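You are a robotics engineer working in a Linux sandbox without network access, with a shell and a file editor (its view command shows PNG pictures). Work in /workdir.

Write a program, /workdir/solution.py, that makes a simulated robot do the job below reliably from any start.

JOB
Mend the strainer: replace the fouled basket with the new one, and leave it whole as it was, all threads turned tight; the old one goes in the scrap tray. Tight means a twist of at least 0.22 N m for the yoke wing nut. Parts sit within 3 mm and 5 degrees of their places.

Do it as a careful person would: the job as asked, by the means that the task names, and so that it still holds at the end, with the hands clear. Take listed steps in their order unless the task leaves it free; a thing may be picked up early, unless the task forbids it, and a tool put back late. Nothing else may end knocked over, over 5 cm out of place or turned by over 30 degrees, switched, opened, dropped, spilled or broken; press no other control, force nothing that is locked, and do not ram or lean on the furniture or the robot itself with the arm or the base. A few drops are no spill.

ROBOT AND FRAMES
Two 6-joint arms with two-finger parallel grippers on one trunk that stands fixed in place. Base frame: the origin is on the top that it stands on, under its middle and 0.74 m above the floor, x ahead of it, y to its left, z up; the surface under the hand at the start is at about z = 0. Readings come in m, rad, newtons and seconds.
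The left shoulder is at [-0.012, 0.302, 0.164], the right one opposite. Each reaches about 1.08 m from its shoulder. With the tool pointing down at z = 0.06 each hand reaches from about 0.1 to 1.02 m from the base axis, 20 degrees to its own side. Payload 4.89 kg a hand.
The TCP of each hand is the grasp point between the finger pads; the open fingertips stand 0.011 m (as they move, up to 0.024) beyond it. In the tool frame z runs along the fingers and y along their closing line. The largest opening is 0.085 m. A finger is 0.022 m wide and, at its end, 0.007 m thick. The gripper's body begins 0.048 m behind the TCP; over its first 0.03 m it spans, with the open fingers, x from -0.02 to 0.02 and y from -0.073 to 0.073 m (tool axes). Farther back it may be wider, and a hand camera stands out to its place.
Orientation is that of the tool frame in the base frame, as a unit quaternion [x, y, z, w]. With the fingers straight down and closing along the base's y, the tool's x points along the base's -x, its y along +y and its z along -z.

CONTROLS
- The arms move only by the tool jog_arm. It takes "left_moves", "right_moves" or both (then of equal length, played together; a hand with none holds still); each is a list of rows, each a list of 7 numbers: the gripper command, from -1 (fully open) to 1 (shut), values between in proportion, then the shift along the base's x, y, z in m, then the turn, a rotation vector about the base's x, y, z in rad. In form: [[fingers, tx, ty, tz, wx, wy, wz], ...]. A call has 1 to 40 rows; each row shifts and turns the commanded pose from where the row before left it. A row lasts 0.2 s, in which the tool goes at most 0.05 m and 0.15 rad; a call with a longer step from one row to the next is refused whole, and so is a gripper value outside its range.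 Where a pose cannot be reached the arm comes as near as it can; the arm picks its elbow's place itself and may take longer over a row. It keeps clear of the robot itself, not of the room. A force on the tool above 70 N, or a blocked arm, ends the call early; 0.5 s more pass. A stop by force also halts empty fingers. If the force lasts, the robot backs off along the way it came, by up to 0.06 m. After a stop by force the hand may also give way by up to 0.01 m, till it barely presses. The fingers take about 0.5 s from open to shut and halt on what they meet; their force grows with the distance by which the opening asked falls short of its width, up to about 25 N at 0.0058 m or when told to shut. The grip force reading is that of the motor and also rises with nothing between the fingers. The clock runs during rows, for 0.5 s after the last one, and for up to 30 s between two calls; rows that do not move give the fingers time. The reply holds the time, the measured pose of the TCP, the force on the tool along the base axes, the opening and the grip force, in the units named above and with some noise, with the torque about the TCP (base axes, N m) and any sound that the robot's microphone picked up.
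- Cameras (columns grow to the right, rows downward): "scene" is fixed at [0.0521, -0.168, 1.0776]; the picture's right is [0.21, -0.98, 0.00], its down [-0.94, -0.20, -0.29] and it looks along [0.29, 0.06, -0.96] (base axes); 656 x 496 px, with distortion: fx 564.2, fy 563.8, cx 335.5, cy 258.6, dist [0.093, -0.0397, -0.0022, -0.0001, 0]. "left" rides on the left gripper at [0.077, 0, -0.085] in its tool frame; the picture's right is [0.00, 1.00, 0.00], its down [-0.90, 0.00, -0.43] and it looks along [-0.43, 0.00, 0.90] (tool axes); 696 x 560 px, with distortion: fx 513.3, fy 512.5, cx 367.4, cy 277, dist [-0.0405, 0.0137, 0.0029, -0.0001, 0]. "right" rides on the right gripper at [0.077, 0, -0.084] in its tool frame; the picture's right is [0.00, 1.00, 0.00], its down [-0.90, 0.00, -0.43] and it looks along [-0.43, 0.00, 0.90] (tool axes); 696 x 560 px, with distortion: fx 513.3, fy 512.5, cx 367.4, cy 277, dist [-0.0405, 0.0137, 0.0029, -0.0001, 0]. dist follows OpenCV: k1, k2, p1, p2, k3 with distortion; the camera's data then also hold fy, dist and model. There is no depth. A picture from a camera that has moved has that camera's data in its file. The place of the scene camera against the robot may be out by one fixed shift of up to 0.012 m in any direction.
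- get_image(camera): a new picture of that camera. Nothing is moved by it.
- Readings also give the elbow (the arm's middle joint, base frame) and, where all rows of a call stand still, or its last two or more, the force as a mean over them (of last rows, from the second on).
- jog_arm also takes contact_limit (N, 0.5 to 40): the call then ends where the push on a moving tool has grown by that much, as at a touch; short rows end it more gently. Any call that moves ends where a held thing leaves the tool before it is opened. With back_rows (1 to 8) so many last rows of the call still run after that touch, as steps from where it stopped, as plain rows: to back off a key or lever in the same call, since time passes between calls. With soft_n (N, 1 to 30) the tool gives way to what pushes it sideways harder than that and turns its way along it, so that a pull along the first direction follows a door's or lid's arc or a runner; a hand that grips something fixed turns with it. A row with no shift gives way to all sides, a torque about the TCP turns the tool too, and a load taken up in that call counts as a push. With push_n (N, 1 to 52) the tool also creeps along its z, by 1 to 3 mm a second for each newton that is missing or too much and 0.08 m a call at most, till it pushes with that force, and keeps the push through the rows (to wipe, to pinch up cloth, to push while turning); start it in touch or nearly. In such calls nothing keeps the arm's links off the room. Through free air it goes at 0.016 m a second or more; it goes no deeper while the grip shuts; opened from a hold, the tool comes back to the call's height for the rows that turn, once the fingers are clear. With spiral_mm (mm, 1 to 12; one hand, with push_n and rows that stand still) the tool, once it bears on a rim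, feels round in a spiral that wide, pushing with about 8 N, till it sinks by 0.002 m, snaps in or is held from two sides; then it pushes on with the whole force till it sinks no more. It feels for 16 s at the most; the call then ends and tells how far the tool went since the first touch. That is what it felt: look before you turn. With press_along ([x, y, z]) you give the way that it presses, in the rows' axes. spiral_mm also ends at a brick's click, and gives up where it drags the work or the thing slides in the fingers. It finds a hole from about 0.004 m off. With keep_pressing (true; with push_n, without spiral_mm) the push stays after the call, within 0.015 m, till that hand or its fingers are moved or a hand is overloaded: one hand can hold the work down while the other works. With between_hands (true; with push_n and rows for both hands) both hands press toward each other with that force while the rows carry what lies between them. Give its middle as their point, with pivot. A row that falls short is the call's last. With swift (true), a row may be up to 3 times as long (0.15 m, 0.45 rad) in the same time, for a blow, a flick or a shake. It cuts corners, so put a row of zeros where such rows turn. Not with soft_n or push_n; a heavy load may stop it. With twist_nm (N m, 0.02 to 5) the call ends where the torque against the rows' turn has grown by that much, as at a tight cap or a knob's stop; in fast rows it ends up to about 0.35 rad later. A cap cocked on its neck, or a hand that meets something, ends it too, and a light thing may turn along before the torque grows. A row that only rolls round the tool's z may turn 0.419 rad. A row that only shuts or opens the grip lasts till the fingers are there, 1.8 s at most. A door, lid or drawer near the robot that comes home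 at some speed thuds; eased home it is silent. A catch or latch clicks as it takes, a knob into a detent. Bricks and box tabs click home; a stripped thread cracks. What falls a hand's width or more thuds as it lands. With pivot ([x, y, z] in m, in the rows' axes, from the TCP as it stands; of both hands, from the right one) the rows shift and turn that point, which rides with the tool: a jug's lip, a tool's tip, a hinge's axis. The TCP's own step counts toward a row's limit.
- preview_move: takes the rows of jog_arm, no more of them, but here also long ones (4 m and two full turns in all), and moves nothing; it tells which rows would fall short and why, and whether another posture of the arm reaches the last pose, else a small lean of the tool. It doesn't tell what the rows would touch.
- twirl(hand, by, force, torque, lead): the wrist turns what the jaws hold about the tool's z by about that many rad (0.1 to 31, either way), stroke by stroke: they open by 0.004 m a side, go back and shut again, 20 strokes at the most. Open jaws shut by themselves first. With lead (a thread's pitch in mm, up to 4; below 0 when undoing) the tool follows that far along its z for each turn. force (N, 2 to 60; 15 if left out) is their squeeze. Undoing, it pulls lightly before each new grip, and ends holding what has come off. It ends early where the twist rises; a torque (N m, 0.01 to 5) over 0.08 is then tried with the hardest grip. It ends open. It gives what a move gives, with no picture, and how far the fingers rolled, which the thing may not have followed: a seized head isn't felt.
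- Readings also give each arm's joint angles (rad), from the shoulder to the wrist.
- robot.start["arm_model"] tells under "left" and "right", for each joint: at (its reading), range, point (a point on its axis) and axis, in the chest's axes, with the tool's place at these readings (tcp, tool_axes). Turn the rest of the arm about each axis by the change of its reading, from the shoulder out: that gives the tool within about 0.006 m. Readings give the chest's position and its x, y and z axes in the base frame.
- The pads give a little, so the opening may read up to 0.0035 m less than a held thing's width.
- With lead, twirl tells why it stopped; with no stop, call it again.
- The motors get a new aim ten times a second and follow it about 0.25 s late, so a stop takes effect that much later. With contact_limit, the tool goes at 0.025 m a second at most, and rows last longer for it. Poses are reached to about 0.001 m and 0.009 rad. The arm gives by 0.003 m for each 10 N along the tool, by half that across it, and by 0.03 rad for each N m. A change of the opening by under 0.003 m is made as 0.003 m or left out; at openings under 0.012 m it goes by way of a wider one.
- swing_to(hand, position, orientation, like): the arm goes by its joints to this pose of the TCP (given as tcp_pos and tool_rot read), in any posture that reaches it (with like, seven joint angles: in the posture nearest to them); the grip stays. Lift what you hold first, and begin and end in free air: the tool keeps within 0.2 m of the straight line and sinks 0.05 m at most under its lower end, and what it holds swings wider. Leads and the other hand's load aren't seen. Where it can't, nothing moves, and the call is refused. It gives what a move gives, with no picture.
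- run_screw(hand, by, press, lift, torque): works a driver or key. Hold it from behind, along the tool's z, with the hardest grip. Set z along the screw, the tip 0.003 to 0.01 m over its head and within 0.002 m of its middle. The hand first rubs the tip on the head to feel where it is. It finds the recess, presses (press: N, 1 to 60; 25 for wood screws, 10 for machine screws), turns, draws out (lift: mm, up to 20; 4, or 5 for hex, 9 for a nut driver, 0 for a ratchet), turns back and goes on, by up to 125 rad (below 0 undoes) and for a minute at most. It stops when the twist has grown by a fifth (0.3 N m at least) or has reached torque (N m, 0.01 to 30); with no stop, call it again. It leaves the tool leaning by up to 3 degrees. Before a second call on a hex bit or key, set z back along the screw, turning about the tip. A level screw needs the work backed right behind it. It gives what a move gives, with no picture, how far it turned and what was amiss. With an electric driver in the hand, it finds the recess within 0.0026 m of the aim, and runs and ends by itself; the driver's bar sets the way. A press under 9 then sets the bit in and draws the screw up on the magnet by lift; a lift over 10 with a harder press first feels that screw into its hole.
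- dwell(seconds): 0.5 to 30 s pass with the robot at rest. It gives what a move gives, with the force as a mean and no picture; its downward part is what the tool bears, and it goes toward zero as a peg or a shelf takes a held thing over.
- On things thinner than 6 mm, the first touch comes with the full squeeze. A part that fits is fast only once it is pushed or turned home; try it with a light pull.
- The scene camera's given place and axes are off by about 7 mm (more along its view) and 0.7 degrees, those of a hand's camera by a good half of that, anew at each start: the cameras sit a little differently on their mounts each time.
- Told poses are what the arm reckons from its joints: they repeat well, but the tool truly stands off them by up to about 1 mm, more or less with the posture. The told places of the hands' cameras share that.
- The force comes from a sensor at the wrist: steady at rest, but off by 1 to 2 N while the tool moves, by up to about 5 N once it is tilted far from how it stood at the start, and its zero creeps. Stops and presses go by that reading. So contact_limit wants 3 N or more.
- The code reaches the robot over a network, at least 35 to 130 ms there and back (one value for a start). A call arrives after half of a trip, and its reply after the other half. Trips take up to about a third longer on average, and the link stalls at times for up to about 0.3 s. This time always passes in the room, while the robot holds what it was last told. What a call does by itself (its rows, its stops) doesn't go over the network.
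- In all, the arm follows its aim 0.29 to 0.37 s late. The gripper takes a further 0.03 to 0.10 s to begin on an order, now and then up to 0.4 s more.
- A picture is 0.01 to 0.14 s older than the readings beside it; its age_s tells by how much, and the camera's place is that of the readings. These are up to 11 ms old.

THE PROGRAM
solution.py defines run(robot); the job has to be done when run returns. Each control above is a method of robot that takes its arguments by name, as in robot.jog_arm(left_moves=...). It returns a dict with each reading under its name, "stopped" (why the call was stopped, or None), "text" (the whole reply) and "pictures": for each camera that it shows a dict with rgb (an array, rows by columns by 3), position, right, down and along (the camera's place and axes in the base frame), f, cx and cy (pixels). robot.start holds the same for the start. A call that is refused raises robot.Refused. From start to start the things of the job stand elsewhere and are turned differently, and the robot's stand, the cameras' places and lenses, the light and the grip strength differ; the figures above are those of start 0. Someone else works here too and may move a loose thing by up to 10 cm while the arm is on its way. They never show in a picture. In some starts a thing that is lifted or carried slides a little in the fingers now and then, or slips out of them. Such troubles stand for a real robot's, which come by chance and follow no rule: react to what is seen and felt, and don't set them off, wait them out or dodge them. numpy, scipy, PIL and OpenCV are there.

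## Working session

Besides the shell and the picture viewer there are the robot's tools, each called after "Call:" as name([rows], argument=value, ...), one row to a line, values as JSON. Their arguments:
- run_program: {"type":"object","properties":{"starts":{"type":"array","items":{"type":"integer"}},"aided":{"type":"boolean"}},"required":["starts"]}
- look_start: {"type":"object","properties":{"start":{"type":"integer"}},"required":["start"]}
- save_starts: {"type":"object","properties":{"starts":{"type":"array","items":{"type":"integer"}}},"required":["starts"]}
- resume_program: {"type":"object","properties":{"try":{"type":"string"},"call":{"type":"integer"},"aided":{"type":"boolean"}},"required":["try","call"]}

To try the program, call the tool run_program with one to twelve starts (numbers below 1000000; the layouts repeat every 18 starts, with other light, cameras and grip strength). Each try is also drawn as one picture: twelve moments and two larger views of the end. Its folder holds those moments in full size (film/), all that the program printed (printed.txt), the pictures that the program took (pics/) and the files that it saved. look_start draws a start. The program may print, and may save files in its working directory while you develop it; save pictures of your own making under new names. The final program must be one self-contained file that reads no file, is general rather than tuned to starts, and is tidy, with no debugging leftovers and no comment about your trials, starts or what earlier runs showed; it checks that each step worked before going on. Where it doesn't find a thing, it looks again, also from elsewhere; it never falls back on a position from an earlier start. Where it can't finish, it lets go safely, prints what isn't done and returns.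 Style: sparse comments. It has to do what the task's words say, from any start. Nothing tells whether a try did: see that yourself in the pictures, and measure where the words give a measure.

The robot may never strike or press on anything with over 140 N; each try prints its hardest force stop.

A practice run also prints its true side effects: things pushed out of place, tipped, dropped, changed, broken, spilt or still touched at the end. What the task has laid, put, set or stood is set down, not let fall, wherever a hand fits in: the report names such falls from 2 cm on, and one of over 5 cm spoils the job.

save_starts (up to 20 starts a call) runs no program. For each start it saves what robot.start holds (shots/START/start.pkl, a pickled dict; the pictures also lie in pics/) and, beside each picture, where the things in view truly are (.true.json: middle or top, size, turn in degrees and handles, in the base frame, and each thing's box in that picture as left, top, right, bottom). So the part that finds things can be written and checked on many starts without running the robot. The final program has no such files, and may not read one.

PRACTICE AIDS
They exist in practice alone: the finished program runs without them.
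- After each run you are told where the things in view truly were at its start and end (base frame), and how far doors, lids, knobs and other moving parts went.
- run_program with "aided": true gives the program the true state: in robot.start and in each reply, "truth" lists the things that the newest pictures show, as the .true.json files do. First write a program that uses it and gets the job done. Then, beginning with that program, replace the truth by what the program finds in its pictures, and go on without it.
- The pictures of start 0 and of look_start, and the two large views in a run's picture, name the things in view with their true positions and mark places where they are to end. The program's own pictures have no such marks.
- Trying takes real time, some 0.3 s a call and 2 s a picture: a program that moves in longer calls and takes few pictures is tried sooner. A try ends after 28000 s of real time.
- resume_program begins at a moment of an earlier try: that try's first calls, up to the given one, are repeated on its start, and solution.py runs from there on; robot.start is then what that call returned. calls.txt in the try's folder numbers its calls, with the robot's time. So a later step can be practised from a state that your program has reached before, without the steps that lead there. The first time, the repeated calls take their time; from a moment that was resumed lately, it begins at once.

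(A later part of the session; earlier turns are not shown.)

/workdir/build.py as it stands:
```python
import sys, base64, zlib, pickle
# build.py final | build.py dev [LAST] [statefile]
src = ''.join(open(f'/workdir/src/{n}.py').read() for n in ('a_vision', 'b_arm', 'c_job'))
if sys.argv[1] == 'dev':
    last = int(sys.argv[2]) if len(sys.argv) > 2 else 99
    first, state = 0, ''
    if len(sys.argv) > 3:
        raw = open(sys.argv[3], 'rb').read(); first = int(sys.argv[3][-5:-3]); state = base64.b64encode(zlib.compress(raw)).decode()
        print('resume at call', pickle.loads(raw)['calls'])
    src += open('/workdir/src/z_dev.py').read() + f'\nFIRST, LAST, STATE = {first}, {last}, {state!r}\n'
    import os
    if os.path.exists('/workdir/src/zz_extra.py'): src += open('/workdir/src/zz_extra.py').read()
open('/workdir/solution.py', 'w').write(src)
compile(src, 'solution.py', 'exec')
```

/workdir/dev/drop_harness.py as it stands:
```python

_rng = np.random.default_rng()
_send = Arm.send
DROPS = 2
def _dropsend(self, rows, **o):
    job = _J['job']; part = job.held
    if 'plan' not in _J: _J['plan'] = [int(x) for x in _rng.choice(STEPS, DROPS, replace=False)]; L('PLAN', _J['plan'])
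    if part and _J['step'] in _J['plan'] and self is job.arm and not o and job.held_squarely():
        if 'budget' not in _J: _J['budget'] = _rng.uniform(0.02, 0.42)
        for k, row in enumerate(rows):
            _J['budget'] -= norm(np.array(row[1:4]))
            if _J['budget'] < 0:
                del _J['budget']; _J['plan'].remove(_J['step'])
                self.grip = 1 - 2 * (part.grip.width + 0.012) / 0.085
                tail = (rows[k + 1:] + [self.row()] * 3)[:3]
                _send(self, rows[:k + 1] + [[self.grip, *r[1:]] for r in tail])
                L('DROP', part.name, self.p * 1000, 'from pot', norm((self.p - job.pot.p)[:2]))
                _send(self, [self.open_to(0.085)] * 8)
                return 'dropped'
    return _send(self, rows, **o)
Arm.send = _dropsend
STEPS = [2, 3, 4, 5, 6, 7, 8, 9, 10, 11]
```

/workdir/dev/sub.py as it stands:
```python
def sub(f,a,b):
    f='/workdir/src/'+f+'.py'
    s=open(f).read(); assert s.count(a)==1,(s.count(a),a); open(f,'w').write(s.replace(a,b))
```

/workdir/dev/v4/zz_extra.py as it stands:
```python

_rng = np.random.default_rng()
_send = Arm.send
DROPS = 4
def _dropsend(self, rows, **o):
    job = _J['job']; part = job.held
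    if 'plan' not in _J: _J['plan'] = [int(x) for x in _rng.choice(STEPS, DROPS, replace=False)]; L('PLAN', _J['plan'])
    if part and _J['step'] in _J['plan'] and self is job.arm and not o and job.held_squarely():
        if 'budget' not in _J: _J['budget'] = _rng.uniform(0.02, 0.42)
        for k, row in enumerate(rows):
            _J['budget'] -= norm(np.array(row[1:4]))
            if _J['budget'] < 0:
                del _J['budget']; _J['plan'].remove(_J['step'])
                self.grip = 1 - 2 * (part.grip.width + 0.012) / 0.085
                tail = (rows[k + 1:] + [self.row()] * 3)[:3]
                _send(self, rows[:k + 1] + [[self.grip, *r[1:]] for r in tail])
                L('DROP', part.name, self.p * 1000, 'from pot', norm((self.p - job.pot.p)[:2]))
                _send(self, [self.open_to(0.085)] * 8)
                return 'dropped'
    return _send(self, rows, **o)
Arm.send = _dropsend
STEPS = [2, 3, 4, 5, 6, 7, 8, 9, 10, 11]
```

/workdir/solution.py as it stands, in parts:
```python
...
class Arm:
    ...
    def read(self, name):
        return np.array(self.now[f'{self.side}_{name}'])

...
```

```bash
cd /workdir/dev; cat > /tmp/e.py <<'E'
from sub import sub
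sub('a_vision','"""A fit from the first view, slid along that view\'s ray to agree with the rest; tilted if that is clearly better."""','"""A fit from the first view, slid along its ray to agree with the other views; tilted if that fits far better."""')
E
PYTHONPATH=. python3 /tmp/e.py; cd ..; python3 build.py final; cat > dev/lint.py <<'E'
import ast,re,collections
s=open('/workdir/solution.py').read(); t=ast.parse(s)
use=collections.Counter()
for n in ast.walk(t):
    if isinstance(n,ast.Name) and isinstance(n.ctx,ast.Load): use[n.id]+=1
    if isinstance(n,ast.Attribute) and isinstance(n.ctx,ast.Load): use[n.attr]+=1
for n in ast.walk(t):
    names=[]
    if isinstance(n,(ast.FunctionDef,ast.ClassDef)): names=[n.name]
    if isinstance(n,ast.Name) and isinstance(n.ctx,ast.Store): names=[n.id]
    if isinstance(n,ast.Attribute) and isinstance(n.ctx,ast.Store): names=[n.attr]
    if isinstance(n,ast.alias): names=[n.asname or n.name]
    for x in names:
        if not use[x] and x not in('_','__init__','run'): print('unused',x,getattr(n,'lineno',''))
    if isinstance(n,ast.FunctionDef):
        loc={m.id for m in ast.walk(n) if isinstance(m,ast.Name) and isinstance(m.ctx,ast.Load)}
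        for a in n.args.args:
            if a.arg not in loc and a.arg!='self': print('unused arg',n.name,a.arg)
        for m in ast.walk(n):
            if isinstance(m,ast.Name) and isinstance(m.ctx,ast.Store) and m.id not in loc and m.id!='_': print('unused local',n.name,m.id)
for i,l in enumerate(s.split('\n'),1):
    if len(l)>120: print('long',i,len(l))
print(len(s.split('\n')),'lines')
E
python3 dev/lint.py; sed 's/^DROPS = .*/DROPS = 3/' dev/drop_harness.py > src/zz_extra.py; grep -n "DROPS\|STEPS" src/zz_extra.py; python3 build.py dev
```

```text
1458 lines
4:DROPS = 3
7:    if 'plan' not in _J: _J['plan'] = [int(x) for x in _rng.choice(STEPS, DROPS, replace=False)]; L('PLAN', _J['plan'])
22:STEPS = [2, 3, 4, 5, 6, 7, 8, 9, 10, 11]
```

Call:
run_program(starts=[144,147,148,149,152,153,155,156,157,158,160,161], aided=true)

```text
start 144: the program ran to its end; ended at 1192 s after 530 calls; force stops 0; side effects: none; picture: runs/031_start144/film.png
truly, at the start (base frame, m): strainer pot middle [0.425, -0.201, 0.094], turned -85.0 degrees; new basket middle [0.276, -0.208, 0.061], turned -121.0 degrees; strainer lid middle [0.425, -0.201, 0.139], turned -85.0 degrees; clamp yoke middle [0.425, -0.201, 0.165], turned -85.0 degrees; yoke wing nut middle [0.42, -0.144, 0.183], turned -85.0 degrees; yoke wing nut middle [0.43, -0.259, 0.183], turned -85.0 degrees; scrap tray top [0.217, 0.17, 0.004], turned -116.0 degrees; leaflet middle [0.648, -0.175, 0.133], turned -89.0 degrees
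truly, at the end (base frame, m): strainer pot middle [0.425, -0.201, 0.094], turned -85.0 degrees; strainer lid middle [0.425, -0.202, 0.139], turned -85.0 degrees; clamp yoke middle [0.425, -0.2, 0.165], turned 95.0 degrees; yoke wing nut middle [0.42, -0.143, 0.183], turned 102.0 degrees; fouled basket middle [0.225, 0.172, 0.065], turned -115.0 degrees; scrap tray top [0.217, 0.17, 0.004], turned -116.0 degrees; scrap tray middle [0.217, 0.17, 0.015], turned -116.0 degrees
remove: dropped
remove: dropped
install: the yoke has moved
install: dropped
install: the wing nut is not in its place yet

start 147: the program ran to its end; ended at 1439 s after 459 calls; force stops 0; side effects: none; picture: runs/031_start147/film.png
truly, at the start (base frame, m): strainer pot middle [0.148, -0.138, 0.094], turned -95.0 degrees; new basket middle [0.167, -0.358, 0.061], turned -127.0 degrees; strainer lid middle [0.148, -0.138, 0.139], turned -95.0 degrees; clamp yoke middle [0.148, -0.138, 0.165], turned -95.0 degrees; yoke wing nut middle [0.154, -0.081, 0.183], turned -95.0 degrees; yoke wing nut middle [0.143, -0.196, 0.183], turned -95.0 degrees; leaflet middle [0.427, -0.1, 0.133], turned -84.0 degrees
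truly, at the end (base frame, m): strainer pot middle [0.148, -0.139, 0.094], turned -96.0 degrees; strainer lid middle [0.148, -0.139, 0.139], turned -96.0 degrees; clamp yoke middle [0.169, -0.026, 0.006], turned 172.0 degrees; yoke wing nut middle [0.271, -0.212, 0.012], turned 29.0 degrees; yoke wing nut middle [0.315, 0.163, 0.012], turned 85.0 degrees; fouled basket middle [0.175, 0.18, 0.065], turned -95.0 degrees; leaflet middle [0.427, -0.1, 0.133], turned -84.0 degrees; scrap tray middle [0.181, 0.179, 0.015], turned -102.0 degrees
remove: dropped
remove: stopped in row 6 (right hand): the held thing left the tool; the commanded pose is now the measured one
remove: stopped in row 4 (right hand): the held thing left the tool; the commanded pose is now the measured one
remove: the yoke is out of reach
remove: the yoke is out of reach
install: the new basket is not in its place yet
install: the yoke is out of reach
install: the yoke is out of reach
install: the yoke is out of reach
install: the yoke is out of reach
install: the yoke is out of reach
install: the yoke is out of reach
install: the yoke is out of reach
install: the yoke is out of reach
install: the yoke is out of reach
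install: the yoke is out of reach
Not done: put on the yoke; put on the wing nut; put on the wing nut; tighten the wing nut; tighten the wing nut; check that the fouled basket is in the tray

start 148: the program ran to its end; ended at 1402 s after 607 calls; force stops 0; side effects: none; picture: runs/031_start148/film.png
truly, at the start (base frame, m): strainer pot middle [0.296, -0.124, 0.094], turned -85.0 degrees; new basket middle [0.441, -0.199, 0.061], turned -115.0 degrees; strainer lid middle [0.296, -0.124, 0.139], turned -85.0 degrees; clamp yoke middle [0.296, -0.124, 0.165], turned -85.0 degrees; yoke wing nut middle [0.291, -0.066, 0.183], turned -85.0 degrees; yoke wing nut middle [0.301, -0.181, 0.183], turned -85.0 degrees; scrap tray top [0.322, 0.195, 0.004], turned -110.0 degrees; leaflet middle [0.643, -0.138, 0.133], turned -89.0 degrees
truly, at the end (base frame, m): strainer pot middle [0.296, -0.123, 0.094], turned -85.0 degrees; new basket middle [0.295, -0.122, 0.085], turned 95.0 degrees; strainer lid middle [0.296, -0.124, 0.139], turned -91.0 degrees; clamp yoke middle [0.296, -0.124, 0.165], turned -85.0 degrees; yoke wing nut middle [0.291, -0.066, 0.183], turned 118.0 degrees; yoke wing nut middle [0.3, -0.181, 0.183], turned 96.0 degrees; fouled basket middle [0.322, 0.198, 0.065], turned -131.0 degrees; scrap tray middle [0.322, 0.195, 0.015], turned -110.0 degrees
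remove: dropped
scrap: dropped
install: stopped in row 16 (right hand): the held thing left the tool; the commanded pose is now the measured one
install: the new basket is not in its place yet
install: dropped
install: stopped in row 20 (right hand): the held thing left the tool; the commanded pose is now the measured one
install: the wing nut is not in its place yet

start 149: the program ran to its end; ended at 1129 s after 532 calls; force stops 0; side effects: none; picture: runs/031_start149/film.png
truly, at the start (base frame, m): strainer pot middle [0.243, -0.122, 0.094], turned -133.0 degrees; new basket middle [0.341, -0.486, 0.061], turned -50.0 degrees; strainer lid middle [0.243, -0.122, 0.139], turned -133.0 degrees; clamp yoke middle [0.243, -0.122, 0.165], turned -133.0 degrees; yoke wing nut middle [0.283, -0.08, 0.183], turned -133.0 degrees; yoke wing nut middle [0.203, -0.165, 0.183], turned -133.0 degrees; scrap tray top [0.209, 0.154, 0.004], turned -113.0 degrees; leaflet middle [0.629, -0.055, 0.133], turned -92.0 degrees; acetone bottle middle [0.672, -0.75, 0.11], turned -110.0 degrees
truly, at the end (base frame, m): strainer pot middle [0.243, -0.123, 0.094], turned -133.0 degrees; strainer lid middle [0.243, -0.123, 0.139], turned -133.0 degrees; clamp yoke middle [0.243, -0.123, 0.165], turned -134.0 degrees; yoke wing nut middle [0.282, -0.08, 0.183], turned -57.0 degrees; yoke wing nut middle [0.203, -0.165, 0.183], turned -81.0 degrees; fouled basket middle [0.213, 0.157, 0.065], turned -134.0 degrees; scrap tray middle [0.209, 0.157, 0.015], turned -113.0 degrees
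remove: dropped
install: dropped
install: the wing nut is not in its place yet
install: dropped
install: the wing nut is not in its place yet

start 152: the program ran to its end; ended at 1259 s after 584 calls; force stops 0; side effects: sea yoke was dropped, not set down; sea lid was dropped, not set down; picture: runs/031_start152/film.png
truly, at the start (base frame, m): strainer pot middle [0.144, -0.154, 0.094], turned -93.0 degrees; new basket middle [0.325, -0.236, 0.061], turned -120.0 degrees; strainer lid middle [0.145, -0.153, 0.139], turned -93.0 degrees; clamp yoke middle [0.143, -0.155, 0.165], turned -93.0 degrees; yoke wing nut middle [0.147, -0.096, 0.183], turned -93.0 degrees; yoke wing nut middle [0.141, -0.212, 0.183], turned -94.0 degrees; scrap tray top [0.334, 0.104, 0.004], turned -54.0 degrees; leaflet middle [0.592, -0.084, 0.133], turned -92.0 degrees; scrap tray middle [0.334, 0.104, 0.015], turned -54.0 degrees
truly, at the end (base frame, m): strainer pot middle [0.144, -0.154, 0.094], turned -93.0 degrees; new basket middle [0.144, -0.152, 0.085], turned -93.0 degrees; strainer lid middle [0.145, -0.153, 0.139], turned 170.0 degrees; clamp yoke middle [0.144, -0.153, 0.165], turned -93.0 degrees; yoke wing nut middle [0.147, -0.096, 0.183], turned 115.0 degrees; yoke wing nut middle [0.141, -0.212, 0.183], turned 112.0 degrees; fouled basket middle [0.334, 0.113, 0.065], turned -122.0 degrees; scrap tray top [0.334, 0.104, 0.004], turned -54.0 degrees; scrap tray middle [0.334, 0.104, 0.015], turned -54.0 degrees; leaflet middle [0.592, -0.084, 0.133], turned -92.0 degrees
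remove: dropped
remove: the yoke does not stand upright yet
remove: the yoke does not stand upright yet
remove: the yoke does not come to rest where it should
remove: dropped
install: stopped in row 8 (right hand): the held thing left the tool; the commanded pose is now the measured one
install: dropped

start 153: the program ran to its end; ended at 904 s after 431 calls; force stops 0; side effects: none; picture: runs/031_start153/film.png
truly, at the start (base frame, m): strainer pot middle [0.366, -0.132, 0.094], turned -70.0 degrees; new basket middle [0.285, -0.414, 0.061], turned 60.0 degrees; strainer lid middle [0.366, -0.132, 0.139], turned -70.0 degrees; clamp yoke middle [0.366, -0.132, 0.165], turned -70.0 degrees; yoke wing nut middle [0.347, -0.077, 0.183], turned -70.0 degrees; yoke wing nut middle [0.386, -0.187, 0.183], turned -70.0 degrees; scrap tray top [0.248, 0.129, 0.004], turned -64.0 degrees; leaflet middle [0.614, -0.091, 0.133], turned -94.0 degrees
truly, at the end (base frame, m): strainer pot middle [0.365, -0.132, 0.094], turned -70.0 degrees; strainer lid middle [0.365, -0.132, 0.139], turned -70.0 degrees; clamp yoke middle [0.364, -0.132, 0.165], turned -70.0 degrees; yoke wing nut middle [0.345, -0.078, 0.183], turned 117.0 degrees; yoke wing nut middle [0.384, -0.187, 0.183], turned 91.0 degrees; fouled basket middle [0.253, 0.132, 0.065], turned -101.0 degrees; scrap tray middle [0.248, 0.129, 0.015], turned -64.0 degrees
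remove: dropped
remove: dropped
remove: dropped

start 155: the program ran to its end; ended at 1419 s after 635 calls; force stops 0; side effects: none; picture: runs/031_start155/film.png
truly, at the start (base frame, m): strainer pot middle [0.204, -0.165, 0.094], turned -107.0 degrees; new basket middle [0.366, -0.075, 0.061], turned 125.0 degrees; strainer lid middle [0.204, -0.165, 0.139], turned -107.0 degrees; clamp yoke middle [0.204, -0.165, 0.165], turned -107.0 degrees; yoke wing nut middle [0.221, -0.11, 0.183], turned -107.0 degrees; yoke wing nut middle [0.187, -0.221, 0.183], turned -107.0 degrees; scrap tray top [0.36, 0.139, 0.004], turned -93.0 degrees; leaflet middle [0.598, -0.156, 0.133], turned -92.0 degrees; scrap tray middle [0.36, 0.139, 0.015], turned -93.0 degrees
truly, at the end (base frame, m): strainer pot middle [0.204, -0.166, 0.094], turned -107.0 degrees; strainer lid middle [0.205, -0.165, 0.139], turned 5.0 degrees; clamp yoke middle [0.205, -0.166, 0.165], turned 73.0 degrees; yoke wing nut middle [0.221, -0.11, 0.183], turned 125.0 degrees; fouled basket middle [0.361, 0.145, 0.065], turned -109.0 degrees; scrap tray middle [0.36, 0.139, 0.015], turned -93.0 degrees; leaflet middle [0.598, -0.156, 0.133], turned -92.0 degrees
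remove: dropped
remove: dropped
remove: the fingers missed the lid
remove: the fingers missed the lid
install: dropped
install: the yoke is not in its place yet
install: the yoke is not in its place yet
install: the yoke is not in its place yet

start 156: the program ran to its end; ended at 1105 s after 508 calls; force stops 0; side effects: none; picture: runs/031_start156/film.png
truly, at the start (base frame, m): strainer pot middle [0.182, -0.187, 0.094], turned -158.0 degrees; new basket middle [0.295, -0.362, 0.061], turned 22.0 degrees; strainer lid middle [0.182, -0.186, 0.139], turned -158.0 degrees; clamp yoke middle [0.181, -0.188, 0.165], turned -158.0 degrees; yoke wing nut middle [0.235, -0.165, 0.183], turned -158.0 degrees; yoke wing nut middle [0.128, -0.209, 0.183], turned -158.0 degrees; scrap tray top [0.299, 0.111, 0.004], turned -82.0 degrees; leaflet middle [0.514, -0.064, 0.133], turned -91.0 degrees; scrap tray middle [0.299, 0.111, 0.015], turned -82.0 degrees
truly, at the end (base frame, m): strainer pot middle [0.181, -0.187, 0.094], turned -158.0 degrees; fouled basket middle [0.298, 0.115, 0.065], turned -128.0 degrees; scrap tray middle [0.299, 0.111, 0.015], turned -82.0 degrees; leaflet middle [0.514, -0.064, 0.133], turned -91.0 degrees
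remove: dropped
remove: stopped in row 24 (right hand): the held thing left the tool; the commanded pose is now the measured one
install: the new basket is not in its place yet
install: dropped
install: dropped

start 157: the program ran to its end; ended at 1034 s after 472 calls; force stops 0; side effects: none; picture: runs/031_start157/film.png
truly, at the start (base frame, m): strainer pot middle [0.303, -0.094, 0.094], turned -55.0 degrees; new basket middle [0.396, -0.34, 0.061], turned 149.0 degrees; strainer lid middle [0.303, -0.094, 0.139], turned -55.0 degrees; clamp yoke middle [0.303, -0.094, 0.165], turned -55.0 degrees; yoke wing nut middle [0.27, -0.046, 0.183], turned -55.0 degrees; yoke wing nut middle [0.336, -0.141, 0.183], turned -55.0 degrees; scrap tray top [0.408, 0.132, 0.004], turned -91.0 degrees; leaflet middle [0.622, -0.075, 0.133], turned -88.0 degrees; scrap tray middle [0.408, 0.132, 0.015], turned -91.0 degrees
truly, at the end (base frame, m): strainer pot middle [0.303, -0.094, 0.094], turned -55.0 degrees; strainer lid middle [0.304, -0.094, 0.139], turned -36.0 degrees; clamp yoke middle [0.303, -0.095, 0.165], turned 125.0 degrees; yoke wing nut middle [0.27, -0.046, 0.183], turned 110.0 degrees; fouled basket middle [0.409, 0.131, 0.065], turned 38.0 degrees; scrap tray top [0.408, 0.132, 0.004], turned -91.0 degrees; scrap tray middle [0.408, 0.132, 0.015], turned -91.0 degrees; leaflet middle [0.622, -0.075, 0.133], turned -88.0 degrees
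remove: dropped
remove: dropped
install: stopped in row 13 (right hand): the held thing left the tool; the commanded pose is now the measured one
install: dropped

start 158: the program ran to its end; ended at 976 s after 528 calls; force stops 0; side effects: none; picture: runs/031_start158/film.png
truly, at the start (base frame, m): strainer pot middle [0.189, -0.042, 0.094], turned -117.0 degrees; new basket middle [0.271, -0.248, 0.061], turned -175.0 degrees; strainer lid middle [0.189, -0.042, 0.139], turned -117.0 degrees; clamp yoke middle [0.189, -0.042, 0.165], turned -117.0 degrees; yoke wing nut middle [0.215, 0.01, 0.183], turned -117.0 degrees; yoke wing nut middle [0.163, -0.094, 0.183], turned -117.0 degrees; scrap tray top [0.283, 0.22, 0.004], turned -130.0 degrees; leaflet middle [0.552, -0.003, 0.133], turned -97.0 degrees
truly, at the end (base frame, m): strainer pot middle [0.189, -0.042, 0.094], turned -117.0 degrees; new basket middle [0.282, -0.268, 0.061], turned -172.0 degrees; strainer lid middle [0.244, -0.331, 0.02], turned -12.0 degrees; clamp yoke middle [0.319, -0.362, 0.006], turned -114.0 degrees; yoke wing nut middle [0.339, -0.096, 0.012], turned -118.0 degrees; yoke wing nut middle [0.37, 0.075, 0.012], turned 47.0 degrees; fouled basket middle [0.189, -0.041, 0.085], turned -117.0 degrees; scrap tray top [0.283, 0.22, 0.004], turned -130.0 degrees
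remove: dropped
remove: dropped
remove: the lid has left the fingers
remove: the lid has left the fingers
remove: the lid has left the fingers
remove: the fingers missed the lid
remove: the lid has left the fingers
remove: the fingers missed the lid
remove: the lid has left the fingers
remove: the fingers missed the lid
remove: the lid has left the fingers
Not done: take off the lid; put the fouled basket in the tray; put on the new basket; put on the lid; put on the yoke; put on the wing nut; put on the wing nut; tighten the wing nut; tighten the wing nut; check that the fouled basket is in the tray

start 160: the program ran to its end; ended at 8360 s after 1378 calls; force stops 0; side effects: sea fouled was dropped, not set down; picture: runs/031_start160/film.png
truly, at the start (base frame, m): strainer pot middle [0.291, -0.108, 0.094], turned -97.0 degrees; new basket middle [0.366, -0.333, 0.061], turned 144.0 degrees; strainer lid middle [0.291, -0.108, 0.139], turned -97.0 degrees; clamp yoke middle [0.291, -0.108, 0.165], turned -97.0 degrees; yoke wing nut middle [0.298, -0.05, 0.183], turned -97.0 degrees; yoke wing nut middle [0.285, -0.165, 0.183], turned -97.0 degrees; scrap tray top [0.276, 0.133, 0.004], turned -87.0 degrees; leaflet middle [0.587, -0.08, 0.133], turned -102.0 degrees; acetone bottle middle [0.672, -0.65, 0.11], turned -110.0 degrees
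truly, at the end (base frame, m): strainer pot middle [0.291, -0.108, 0.094], turned -97.0 degrees; new basket middle [0.279, -0.565, 0.061], turned 129.0 degrees; strainer lid middle [0.387, -0.441, 0.02], turned 134.0 degrees; clamp yoke middle [0.42, -0.49, 0.006], turned -156.0 degrees; yoke wing nut middle [0.145, -0.146, 0.012], turned 53.0 degrees; fouled basket middle [0.257, -0.132, 0.155], turned -76.0 degrees; scrap tray top [0.276, 0.133, 0.004], turned -87.0 degrees
remove: dropped
scrap: dropped
scrap: the fouled basket is not to be found
scrap: the fouled basket is not to be found
scrap: the fouled basket is not to be found
scrap: the fouled basket is not to be found
scrap: the fouled basket is not to be found
scrap: the fouled basket is not to be found
scrap: the fouled basket is not to be found
scrap: the fouled basket is not where it was
scrap: the fouled basket is not to be found
install: the arm fell short
install: the arm fell short
install: the new basket is not seen in the fingers
install: the new basket is not seen in the fingers
install: the new basket is not seen in the fingers
install: the pot is not in sight
install: the pot is not in sight
install: the pot is not in sight
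install: the pot is not in sight
install: the pot is not in sight
Not done: put on the new basket; put on the lid; put on the yoke; put on the wing nut; put on the wing nut; tighten the wing nut; tighten the wing nut; check that the fouled basket is in the tray
remove: the new basket did not stay where it was put
remove: the new basket is not where it was

start 161: the program ran to its end; ended at 6266 s after 1203 calls; force stops 0; side effects: none; picture: runs/031_start161/film.png
truly, at the start (base frame, m): strainer pot middle [0.31, -0.12, 0.094], turned -50.0 degrees; new basket middle [0.2, -0.307, 0.061], turned -161.0 degrees; strainer lid middle [0.31, -0.12, 0.139], turned -50.0 degrees; clamp yoke middle [0.31, -0.12, 0.165], turned -50.0 degrees; yoke wing nut middle [0.273, -0.075, 0.183], turned -50.0 degrees; yoke wing nut middle [0.347, -0.164, 0.183], turned -50.0 degrees; scrap tray top [0.368, 0.166, 0.004], turned -73.0 degrees; leaflet middle [0.607, -0.201, 0.133], turned -81.0 degrees
truly, at the end (base frame, m): strainer pot middle [0.31, -0.12, 0.094], turned -50.0 degrees; strainer lid middle [0.31, -0.119, 0.139], turned 144.0 degrees; clamp yoke middle [0.31, -0.12, 0.165], turned -51.0 degrees; yoke wing nut middle [0.273, -0.075, 0.183], turned 111.0 degrees; yoke wing nut middle [0.346, -0.164, 0.183], turned -74.0 degrees; fouled basket middle [0.365, 0.162, 0.033], turned 59.0 degrees; scrap tray top [0.368, 0.166, 0.004], turned -73.0 degrees; scrap tray middle [0.368, 0.166, 0.015], turned -73.0 degrees
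remove: dropped
remove: the wing nut does not stand upright yet
scrap: dropped
scrap: the fouled basket is not to be found
scrap: the fouled basket is not to be found
scrap: the fouled basket is not to be found
scrap: the fouled basket is not to be found
scrap: the fouled basket is not to be found
scrap: the fouled basket is not to be found
scrap: the fouled basket is not to be found
scrap: the fouled basket is out of reach
scrap: the fouled basket is not seen in the tray yet
install: dropped
```

```bash
cd /workdir; rm -f src/zz_extra.py; python3 build.py final; python3 dev/lint.py; grep -c "DEV\|_LOG\|pickle" solution.py; mkdir -p dev/v5; cp src/*.py dev/v5/; for d in runs/031_*; do echo $d $(grep "end cpu" $d/log.txt) $(stat -c %y $d/v001.pkl | cut -c12-19) $(stat -c %y $d/film.png | cut -c12-19); done
```

```text
1458 lines
0
runs/031_start144 [1192.2 c530] end cpu 223 06:13:05 00:00:00
runs/031_start147 [1438.5 c459] end cpu 662 06:12:03 00:00:00
runs/031_start148 [1402.2 c607] end cpu 426 06:12:03 00:00:00
runs/031_start149 [1128.9 c532] end cpu 185 06:12:27 00:00:00
runs/031_start152 [1259.4 c584] end cpu 240 06:13:10 00:00:00
runs/031_start153 [ 904.2 c431] end cpu 102 06:12:29 00:00:00
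runs/031_start155 [1419.2 c635] end cpu 332 06:12:03 00:00:00
runs/031_start156 [1104.5 c508] end cpu 182 06:12:02 00:00:00
runs/031_start157 [1033.7 c472] end cpu 159 06:13:37 00:00:00
runs/031_start158 [ 975.7 c528] end cpu 254 06:13:04 00:00:00
runs/031_start160 [8360.2 c1378] end cpu 10212 06:12:31 00:00:00
runs/031_start161 [6266.4 c1203] end cpu 9238 06:13:03 00:00:00
```

Call:
run_program(starts=[162,164,166,168,170,172], aided=false)

```text
start 162: the program ran to its end; ended at 852 s after 419 calls; force stops 0; side effects: none; picture: runs/032_start162/film.png
truly, at the start (base frame, m): strainer pot middle [0.425, -0.201, 0.094], turned -85.0 degrees; new basket middle [0.276, -0.208, 0.061], turned -121.0 degrees; strainer lid middle [0.425, -0.201, 0.139], turned -85.0 degrees; clamp yoke middle [0.425, -0.201, 0.165], turned -85.0 degrees; yoke wing nut middle [0.42, -0.144, 0.183], turned -85.0 degrees; yoke wing nut middle [0.43, -0.259, 0.183], turned -85.0 degrees; scrap tray top [0.217, 0.17, 0.004], turned -116.0 degrees; leaflet middle [0.648, -0.175, 0.133], turned -89.0 degrees
truly, at the end (base frame, m): strainer pot middle [0.424, -0.202, 0.094], turned -85.0 degrees; strainer lid middle [0.425, -0.202, 0.139], turned -85.0 degrees; fouled basket middle [0.226, 0.17, 0.065], turned -115.0 degrees; scrap tray top [0.217, 0.17, 0.004], turned -116.0 degrees; scrap tray middle [0.217, 0.17, 0.015], turned -116.0 degrees

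start 164: the program ran to its end; ended at 892 s after 456 calls; force stops 0; side effects: none; picture: runs/032_start164/film.png
truly, at the start (base frame, m): strainer pot middle [0.254, -0.211, 0.094], turned -130.0 degrees; new basket middle [0.183, -0.471, 0.061], turned -31.0 degrees; strainer lid middle [0.254, -0.211, 0.139], turned -130.0 degrees; clamp yoke middle [0.254, -0.211, 0.165], turned -130.0 degrees; yoke wing nut middle [0.291, -0.166, 0.183], turned -130.0 degrees; yoke wing nut middle [0.217, -0.256, 0.183], turned -130.0 degrees; scrap tray top [0.283, 0.029, 0.004], turned -74.0 degrees; leaflet middle [0.5, -0.285, 0.133], turned -89.0 degrees; scrap tray middle [0.283, 0.029, 0.015], turned -74.0 degrees
truly, at the end (base frame, m): strainer pot middle [0.254, -0.212, 0.094], turned -130.0 degrees; strainer lid middle [0.255, -0.211, 0.139], turned -130.0 degrees; clamp yoke middle [0.254, -0.212, 0.165], turned -130.0 degrees; yoke wing nut middle [0.291, -0.167, 0.183], turned 103.0 degrees; yoke wing nut middle [0.217, -0.256, 0.183], turned 73.0 degrees; fouled basket middle [0.288, 0.031, 0.065], turned -130.0 degrees; scrap tray top [0.283, 0.029, 0.004], turned -74.0 degrees; scrap tray middle [0.283, 0.029, 0.015], turned -74.0 degrees; leaflet middle [0.5, -0.285, 0.133], turned -89.0 degrees
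install: the new basket is not in its place yet

start 166: the program ran to its end; ended at 786 s after 414 calls; force stops 0; side effects: none; picture: runs/032_start166/film.png
truly, at the start (base frame, m): strainer pot middle [0.296, -0.124, 0.094], turned -85.0 degrees; new basket middle [0.441, -0.199, 0.061], turned -115.0 degrees; strainer lid middle [0.296, -0.124, 0.139], turned -85.0 degrees; clamp yoke middle [0.296, -0.124, 0.165], turned -85.0 degrees; yoke wing nut middle [0.291, -0.066, 0.183], turned -85.0 degrees; yoke wing nut middle [0.301, -0.181, 0.183], turned -85.0 degrees; scrap tray top [0.322, 0.195, 0.004], turned -110.0 degrees; scrap tray middle [0.322, 0.195, 0.015], turned -110.0 degrees; leaflet middle [0.643, -0.138, 0.133], turned -89.0 degrees
truly, at the end (base frame, m): strainer pot middle [0.296, -0.124, 0.094], turned -85.0 degrees; new basket middle [0.296, -0.122, 0.085], turned 94.0 degrees; strainer lid middle [0.296, -0.123, 0.139], turned -85.0 degrees; clamp yoke middle [0.296, -0.123, 0.165], turned -86.0 degrees; yoke wing nut middle [0.291, -0.066, 0.183], turned 123.0 degrees; fouled basket middle [0.329, 0.193, 0.065], turned -117.0 degrees; scrap tray top [0.322, 0.195, 0.004], turned -110.0 degrees; scrap tray middle [0.322, 0.195, 0.015], turned -110.0 degrees

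start 168: the program ran to its end; ended at 837 s after 435 calls; force stops 0; side effects: none; picture: runs/032_start168/film.png
truly, at the start (base frame, m): strainer pot middle [0.199, -0.154, 0.094], turned -79.0 degrees; new basket middle [0.272, -0.334, 0.061], turned 177.0 degrees; strainer lid middle [0.199, -0.154, 0.139], turned -79.0 degrees; clamp yoke middle [0.199, -0.154, 0.165], turned -79.0 degrees; yoke wing nut middle [0.189, -0.097, 0.183], turned -79.0 degrees; yoke wing nut middle [0.21, -0.211, 0.183], turned -79.0 degrees; scrap tray top [0.243, 0.154, 0.004], turned -104.0 degrees; leaflet middle [0.532, -0.018, 0.133], turned -77.0 degrees; acetone bottle middle [0.672, -0.75, 0.11], turned -110.0 degrees
truly, at the end (base frame, m): strainer pot middle [0.199, -0.154, 0.094], turned -80.0 degrees; strainer lid middle [0.2, -0.154, 0.139], turned 49.0 degrees; clamp yoke middle [0.2, -0.154, 0.165], turned -80.0 degrees; yoke wing nut middle [0.189, -0.097, 0.183], turned 133.0 degrees; yoke wing nut middle [0.21, -0.211, 0.183], turned 105.0 degrees; fouled basket middle [0.241, 0.161, 0.065], turned -110.0 degrees; scrap tray middle [0.243, 0.154, 0.015], turned -104.0 degrees; leaflet middle [0.532, -0.018, 0.133], turned -77.0 degrees
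install: stopped in row 4 (right hand): the held thing left the tool; the commanded pose is now the measured one

start 170: the program ran to its end; ended at 813 s after 430 calls; force stops 0; side effects: none; picture: runs/032_start170/film.png
truly, at the start (base frame, m): strainer pot middle [0.144, -0.154, 0.094], turned -93.0 degrees; new basket middle [0.325, -0.236, 0.061], turned -120.0 degrees; strainer lid middle [0.145, -0.153, 0.139], turned -93.0 degrees; clamp yoke middle [0.143, -0.155, 0.165], turned -93.0 degrees; yoke wing nut middle [0.147, -0.096, 0.183], turned -93.0 degrees; yoke wing nut middle [0.141, -0.212, 0.183], turned -94.0 degrees; scrap tray top [0.334, 0.104, 0.004], turned -54.0 degrees; leaflet middle [0.592, -0.084, 0.133], turned -92.0 degrees; scrap tray middle [0.334, 0.104, 0.015], turned -54.0 degrees
truly, at the end (base frame, m): strainer pot middle [0.144, -0.154, 0.094], turned -93.0 degrees; new basket middle [0.145, -0.154, 0.085], turned -93.0 degrees; strainer lid middle [0.144, -0.155, 0.139], turned -93.0 degrees; clamp yoke middle [0.145, -0.154, 0.165], turned -93.0 degrees; yoke wing nut middle [0.147, -0.096, 0.183], turned 116.0 degrees; fouled basket middle [0.337, 0.108, 0.065], turned -122.0 degrees; scrap tray middle [0.334, 0.104, 0.015], turned -54.0 degrees; leaflet middle [0.592, -0.084, 0.133], turned -92.0 degrees
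scrap: the tray has moved
install: the wing nut has moved

start 172: the program ran to its end; ended at 923 s after 480 calls; force stops 0; side effects: none; picture: runs/032_start172/film.png
truly, at the start (base frame, m): strainer pot middle [0.191, -0.164, 0.094], turned -63.0 degrees; new basket middle [0.193, -0.351, 0.061], turned 121.0 degrees; strainer lid middle [0.191, -0.164, 0.139], turned -63.0 degrees; clamp yoke middle [0.191, -0.164, 0.165], turned -63.0 degrees; yoke wing nut middle [0.165, -0.112, 0.183], turned -63.0 degrees; yoke wing nut middle [0.218, -0.215, 0.183], turned -63.0 degrees; scrap tray top [0.252, 0.143, 0.004], turned -89.0 degrees; leaflet middle [0.474, -0.181, 0.133], turned -100.0 degrees; scrap tray middle [0.252, 0.143, 0.015], turned -89.0 degrees
truly, at the end (base frame, m): strainer pot middle [0.191, -0.164, 0.094], turned -63.0 degrees; clamp yoke middle [0.191, -0.163, 0.165], turned 117.0 degrees; yoke wing nut middle [0.165, -0.112, 0.183], turned 119.0 degrees; yoke wing nut middle [0.217, -0.216, 0.183], turned 97.0 degrees; fouled basket middle [0.253, 0.138, 0.065], turned -122.0 degrees; scrap tray top [0.252, 0.143, 0.004], turned -89.0 degrees; scrap tray middle [0.252, 0.143, 0.015], turned -89.0 degrees; leaflet middle [0.474, -0.181, 0.133], turned -100.0 degrees
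install: the new basket is not in its place yet
install: the yoke is not where it was
```

```bash
cd /workdir; ls; ls runs | tail -20; md5sum solution.py; ls dev/v5
```

```text
build.py
dev
pics
runs
shots
solution.py
src
start0
029_start127
030_start127
031_start144
031_start147
031_start148
031_start149
031_start152
031_start153
031_start155
031_start156
031_start157
031_start158
031_start160
031_start161
032_start162
032_start164
032_start166
032_start168
032_start170
032_start172
813a566bae9367512097929255cadf62  solution.py
a_vision.py
b_arm.py
c_job.py
z_dev.py
```

```bash
cd /workdir; ls runs/032_start162 runs/032_start162/film; for r in runs/032_*; do echo == $r; cat $r/printed.txt; done; wc -l src/*.py
```

```text
runs/032_start162:
calls.txt
film
film.png
pics
printed.txt
solution.py

runs/032_start162/film:
00_0s.png
01_53s.png
02_88s.png
03_127s.png
04_166s.png
05_210s.png
06_265s.png
07_333s.png
08_413s.png
09_580s.png
10_721s.png
11_852s.png
== runs/032_start162
== runs/032_start164
install: the new basket is not in its place yet
== runs/032_start166
== runs/032_start168
install: stopped in row 4 (right hand): the held thing left the tool; the commanded pose is now the measured one
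== runs/032_start170
scrap: the tray has moved
install: the wing nut has moved
== runs/032_start172
install: the new basket is not in its place yet
install: the yoke is not where it was
  448 src/a_vision.py
  198 src/b_arm.py
  811 src/c_job.py
   96 src/z_dev.py
 1553 total
```

View /workdir/runs/032_start162/film.png

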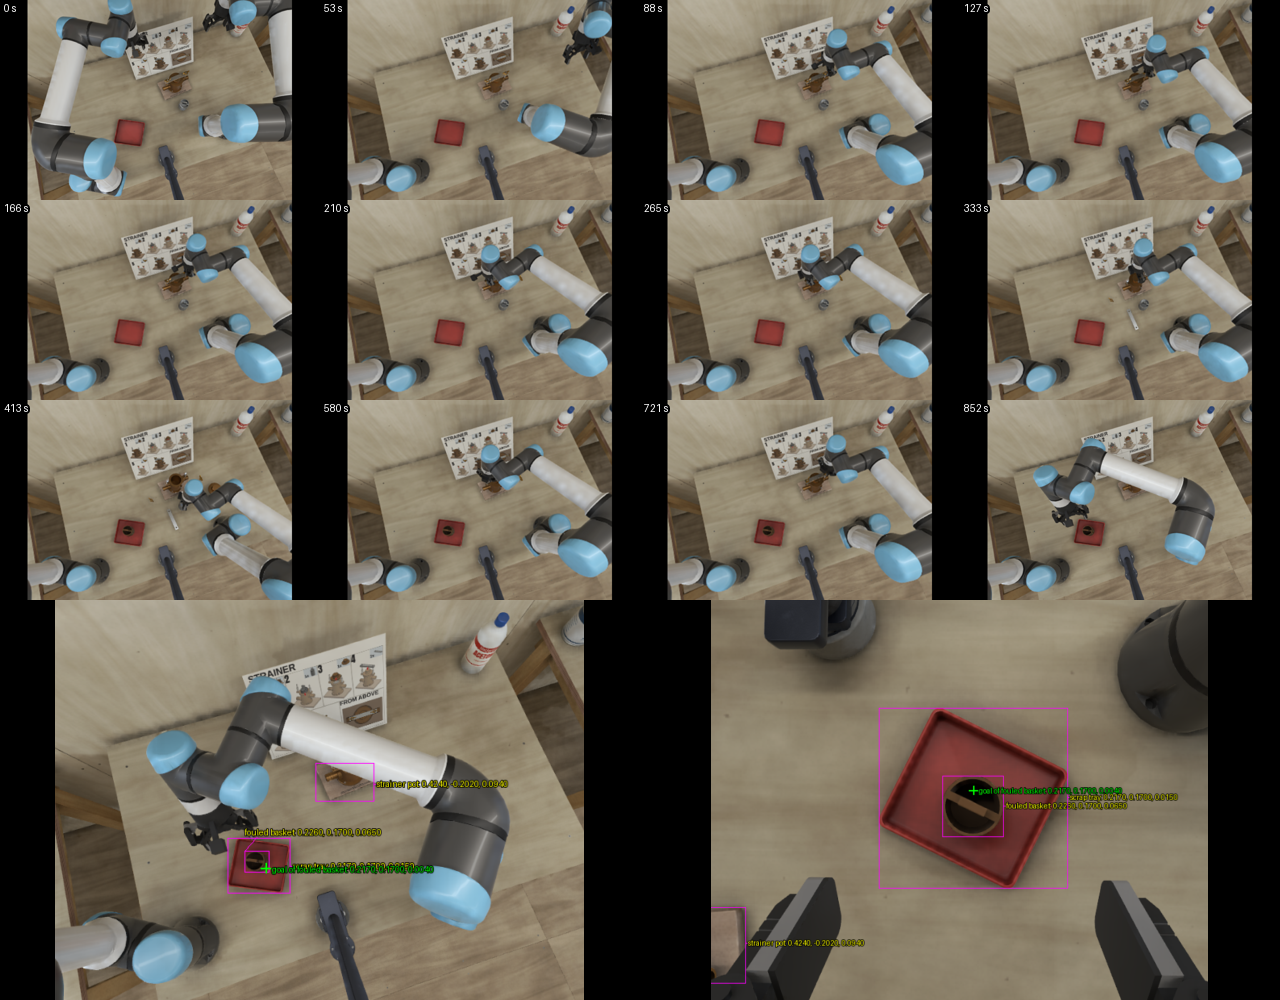

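View /workdir/runs/032_start172/film.png

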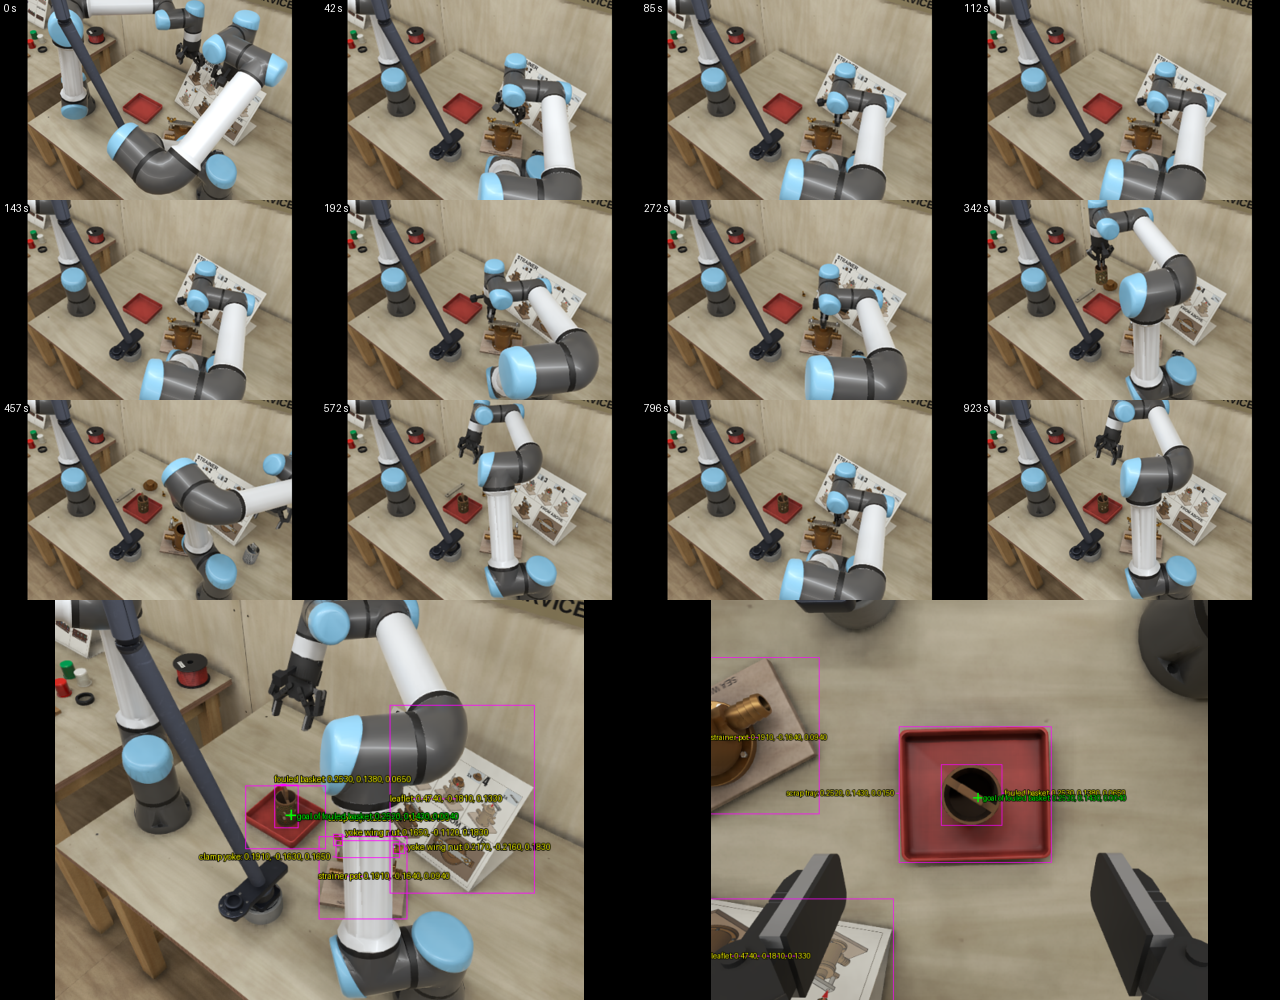

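```bash
cd /workdir; for r in runs/032_*; do echo == $r; ls $r/pics | tail -8 | tr '\n' ' '; echo; tail -12 $r/calls.txt | cut -c1-200; done
```

```text
== runs/032_start162
432_right.json 432_right.png 460_right.json 460_right.png 463_right.json 463_right.png 465_right.json 465_right.png 
408 836.6 s jog_arm
409 837.6 s jog_arm
410 838.6 s jog_arm
411 839.6 s jog_arm
412 840.8 s jog_arm
413 841.9 s jog_arm
414 842.1 s get_image
415 846.0 s jog_arm
416 846.1 s get_image
417 850.5 s jog_arm
418 850.6 s get_image
419 851.9 s jog_arm
== runs/032_start164
471_right.json 471_right.png 499_right.json 499_right.png 501_right.json 501_right.png 503_right.json 503_right.png 
445 877.2 s jog_arm
446 878.2 s jog_arm
447 879.1 s jog_arm
448 880.0 s jog_arm
449 881.4 s jog_arm
450 882.5 s jog_arm
451 882.6 s get_image
452 886.3 s jog_arm
453 886.4 s get_image
454 890.3 s jog_arm
455 890.4 s get_image
456 891.6 s jog_arm
== runs/032_start166
429_right.json 429_right.png 457_right.json 457_right.png 459_right.json 459_right.png 461_right.json 461_right.png 
403 772.0 s jog_arm
404 772.9 s jog_arm
405 773.9 s jog_arm
406 774.8 s jog_arm
407 776.0 s jog_arm
408 777.1 s jog_arm
409 777.2 s get_image
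410 781.1 s jog_arm
411 781.2 s get_image
412 785.1 s jog_arm
413 785.2 s get_image
414 786.4 s jog_arm
== runs/032_start168
450_right.json 450_right.png 479_right.json 479_right.png 481_right.json 481_right.png 483_right.json 483_right.png 
424 822.6 s jog_arm
425 823.5 s jog_arm
426 824.5 s jog_arm
427 825.4 s jog_arm
428 826.5 s jog_arm
429 827.6 s jog_arm
430 827.7 s get_image
431 831.5 s jog_arm
432 831.6 s get_image
433 835.3 s jog_arm
434 835.4 s get_image
435 836.5 s jog_arm
== runs/032_start170
440_right.json 440_right.png 473_right.json 473_right.png 475_right.json 475_right.png 477_right.json 477_right.png 
419 798.5 s jog_arm
420 799.4 s jog_arm
421 800.3 s jog_arm
422 801.2 s jog_arm
423 802.7 s jog_arm
424 803.9 s jog_arm
425 803.9 s get_image
426 807.5 s jog_arm
427 807.6 s get_image
428 811.8 s jog_arm
429 811.8 s get_image
430 813.0 s jog_arm
== runs/032_start172
490_right.json 490_right.png 523_right.json 523_right.png 525_right.json 525_right.png 527_right.json 527_right.png 
469 909.0 s jog_arm
470 910.0 s jog_arm
471 910.9 s jog_arm
472 911.8 s jog_arm
473 913.1 s jog_arm
474 914.2 s jog_arm
475 914.3 s get_image
476 918.0 s jog_arm
477 918.0 s get_image
478 921.9 s jog_arm
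479 922.0 s get_image
480 923.1 s jog_arm
```

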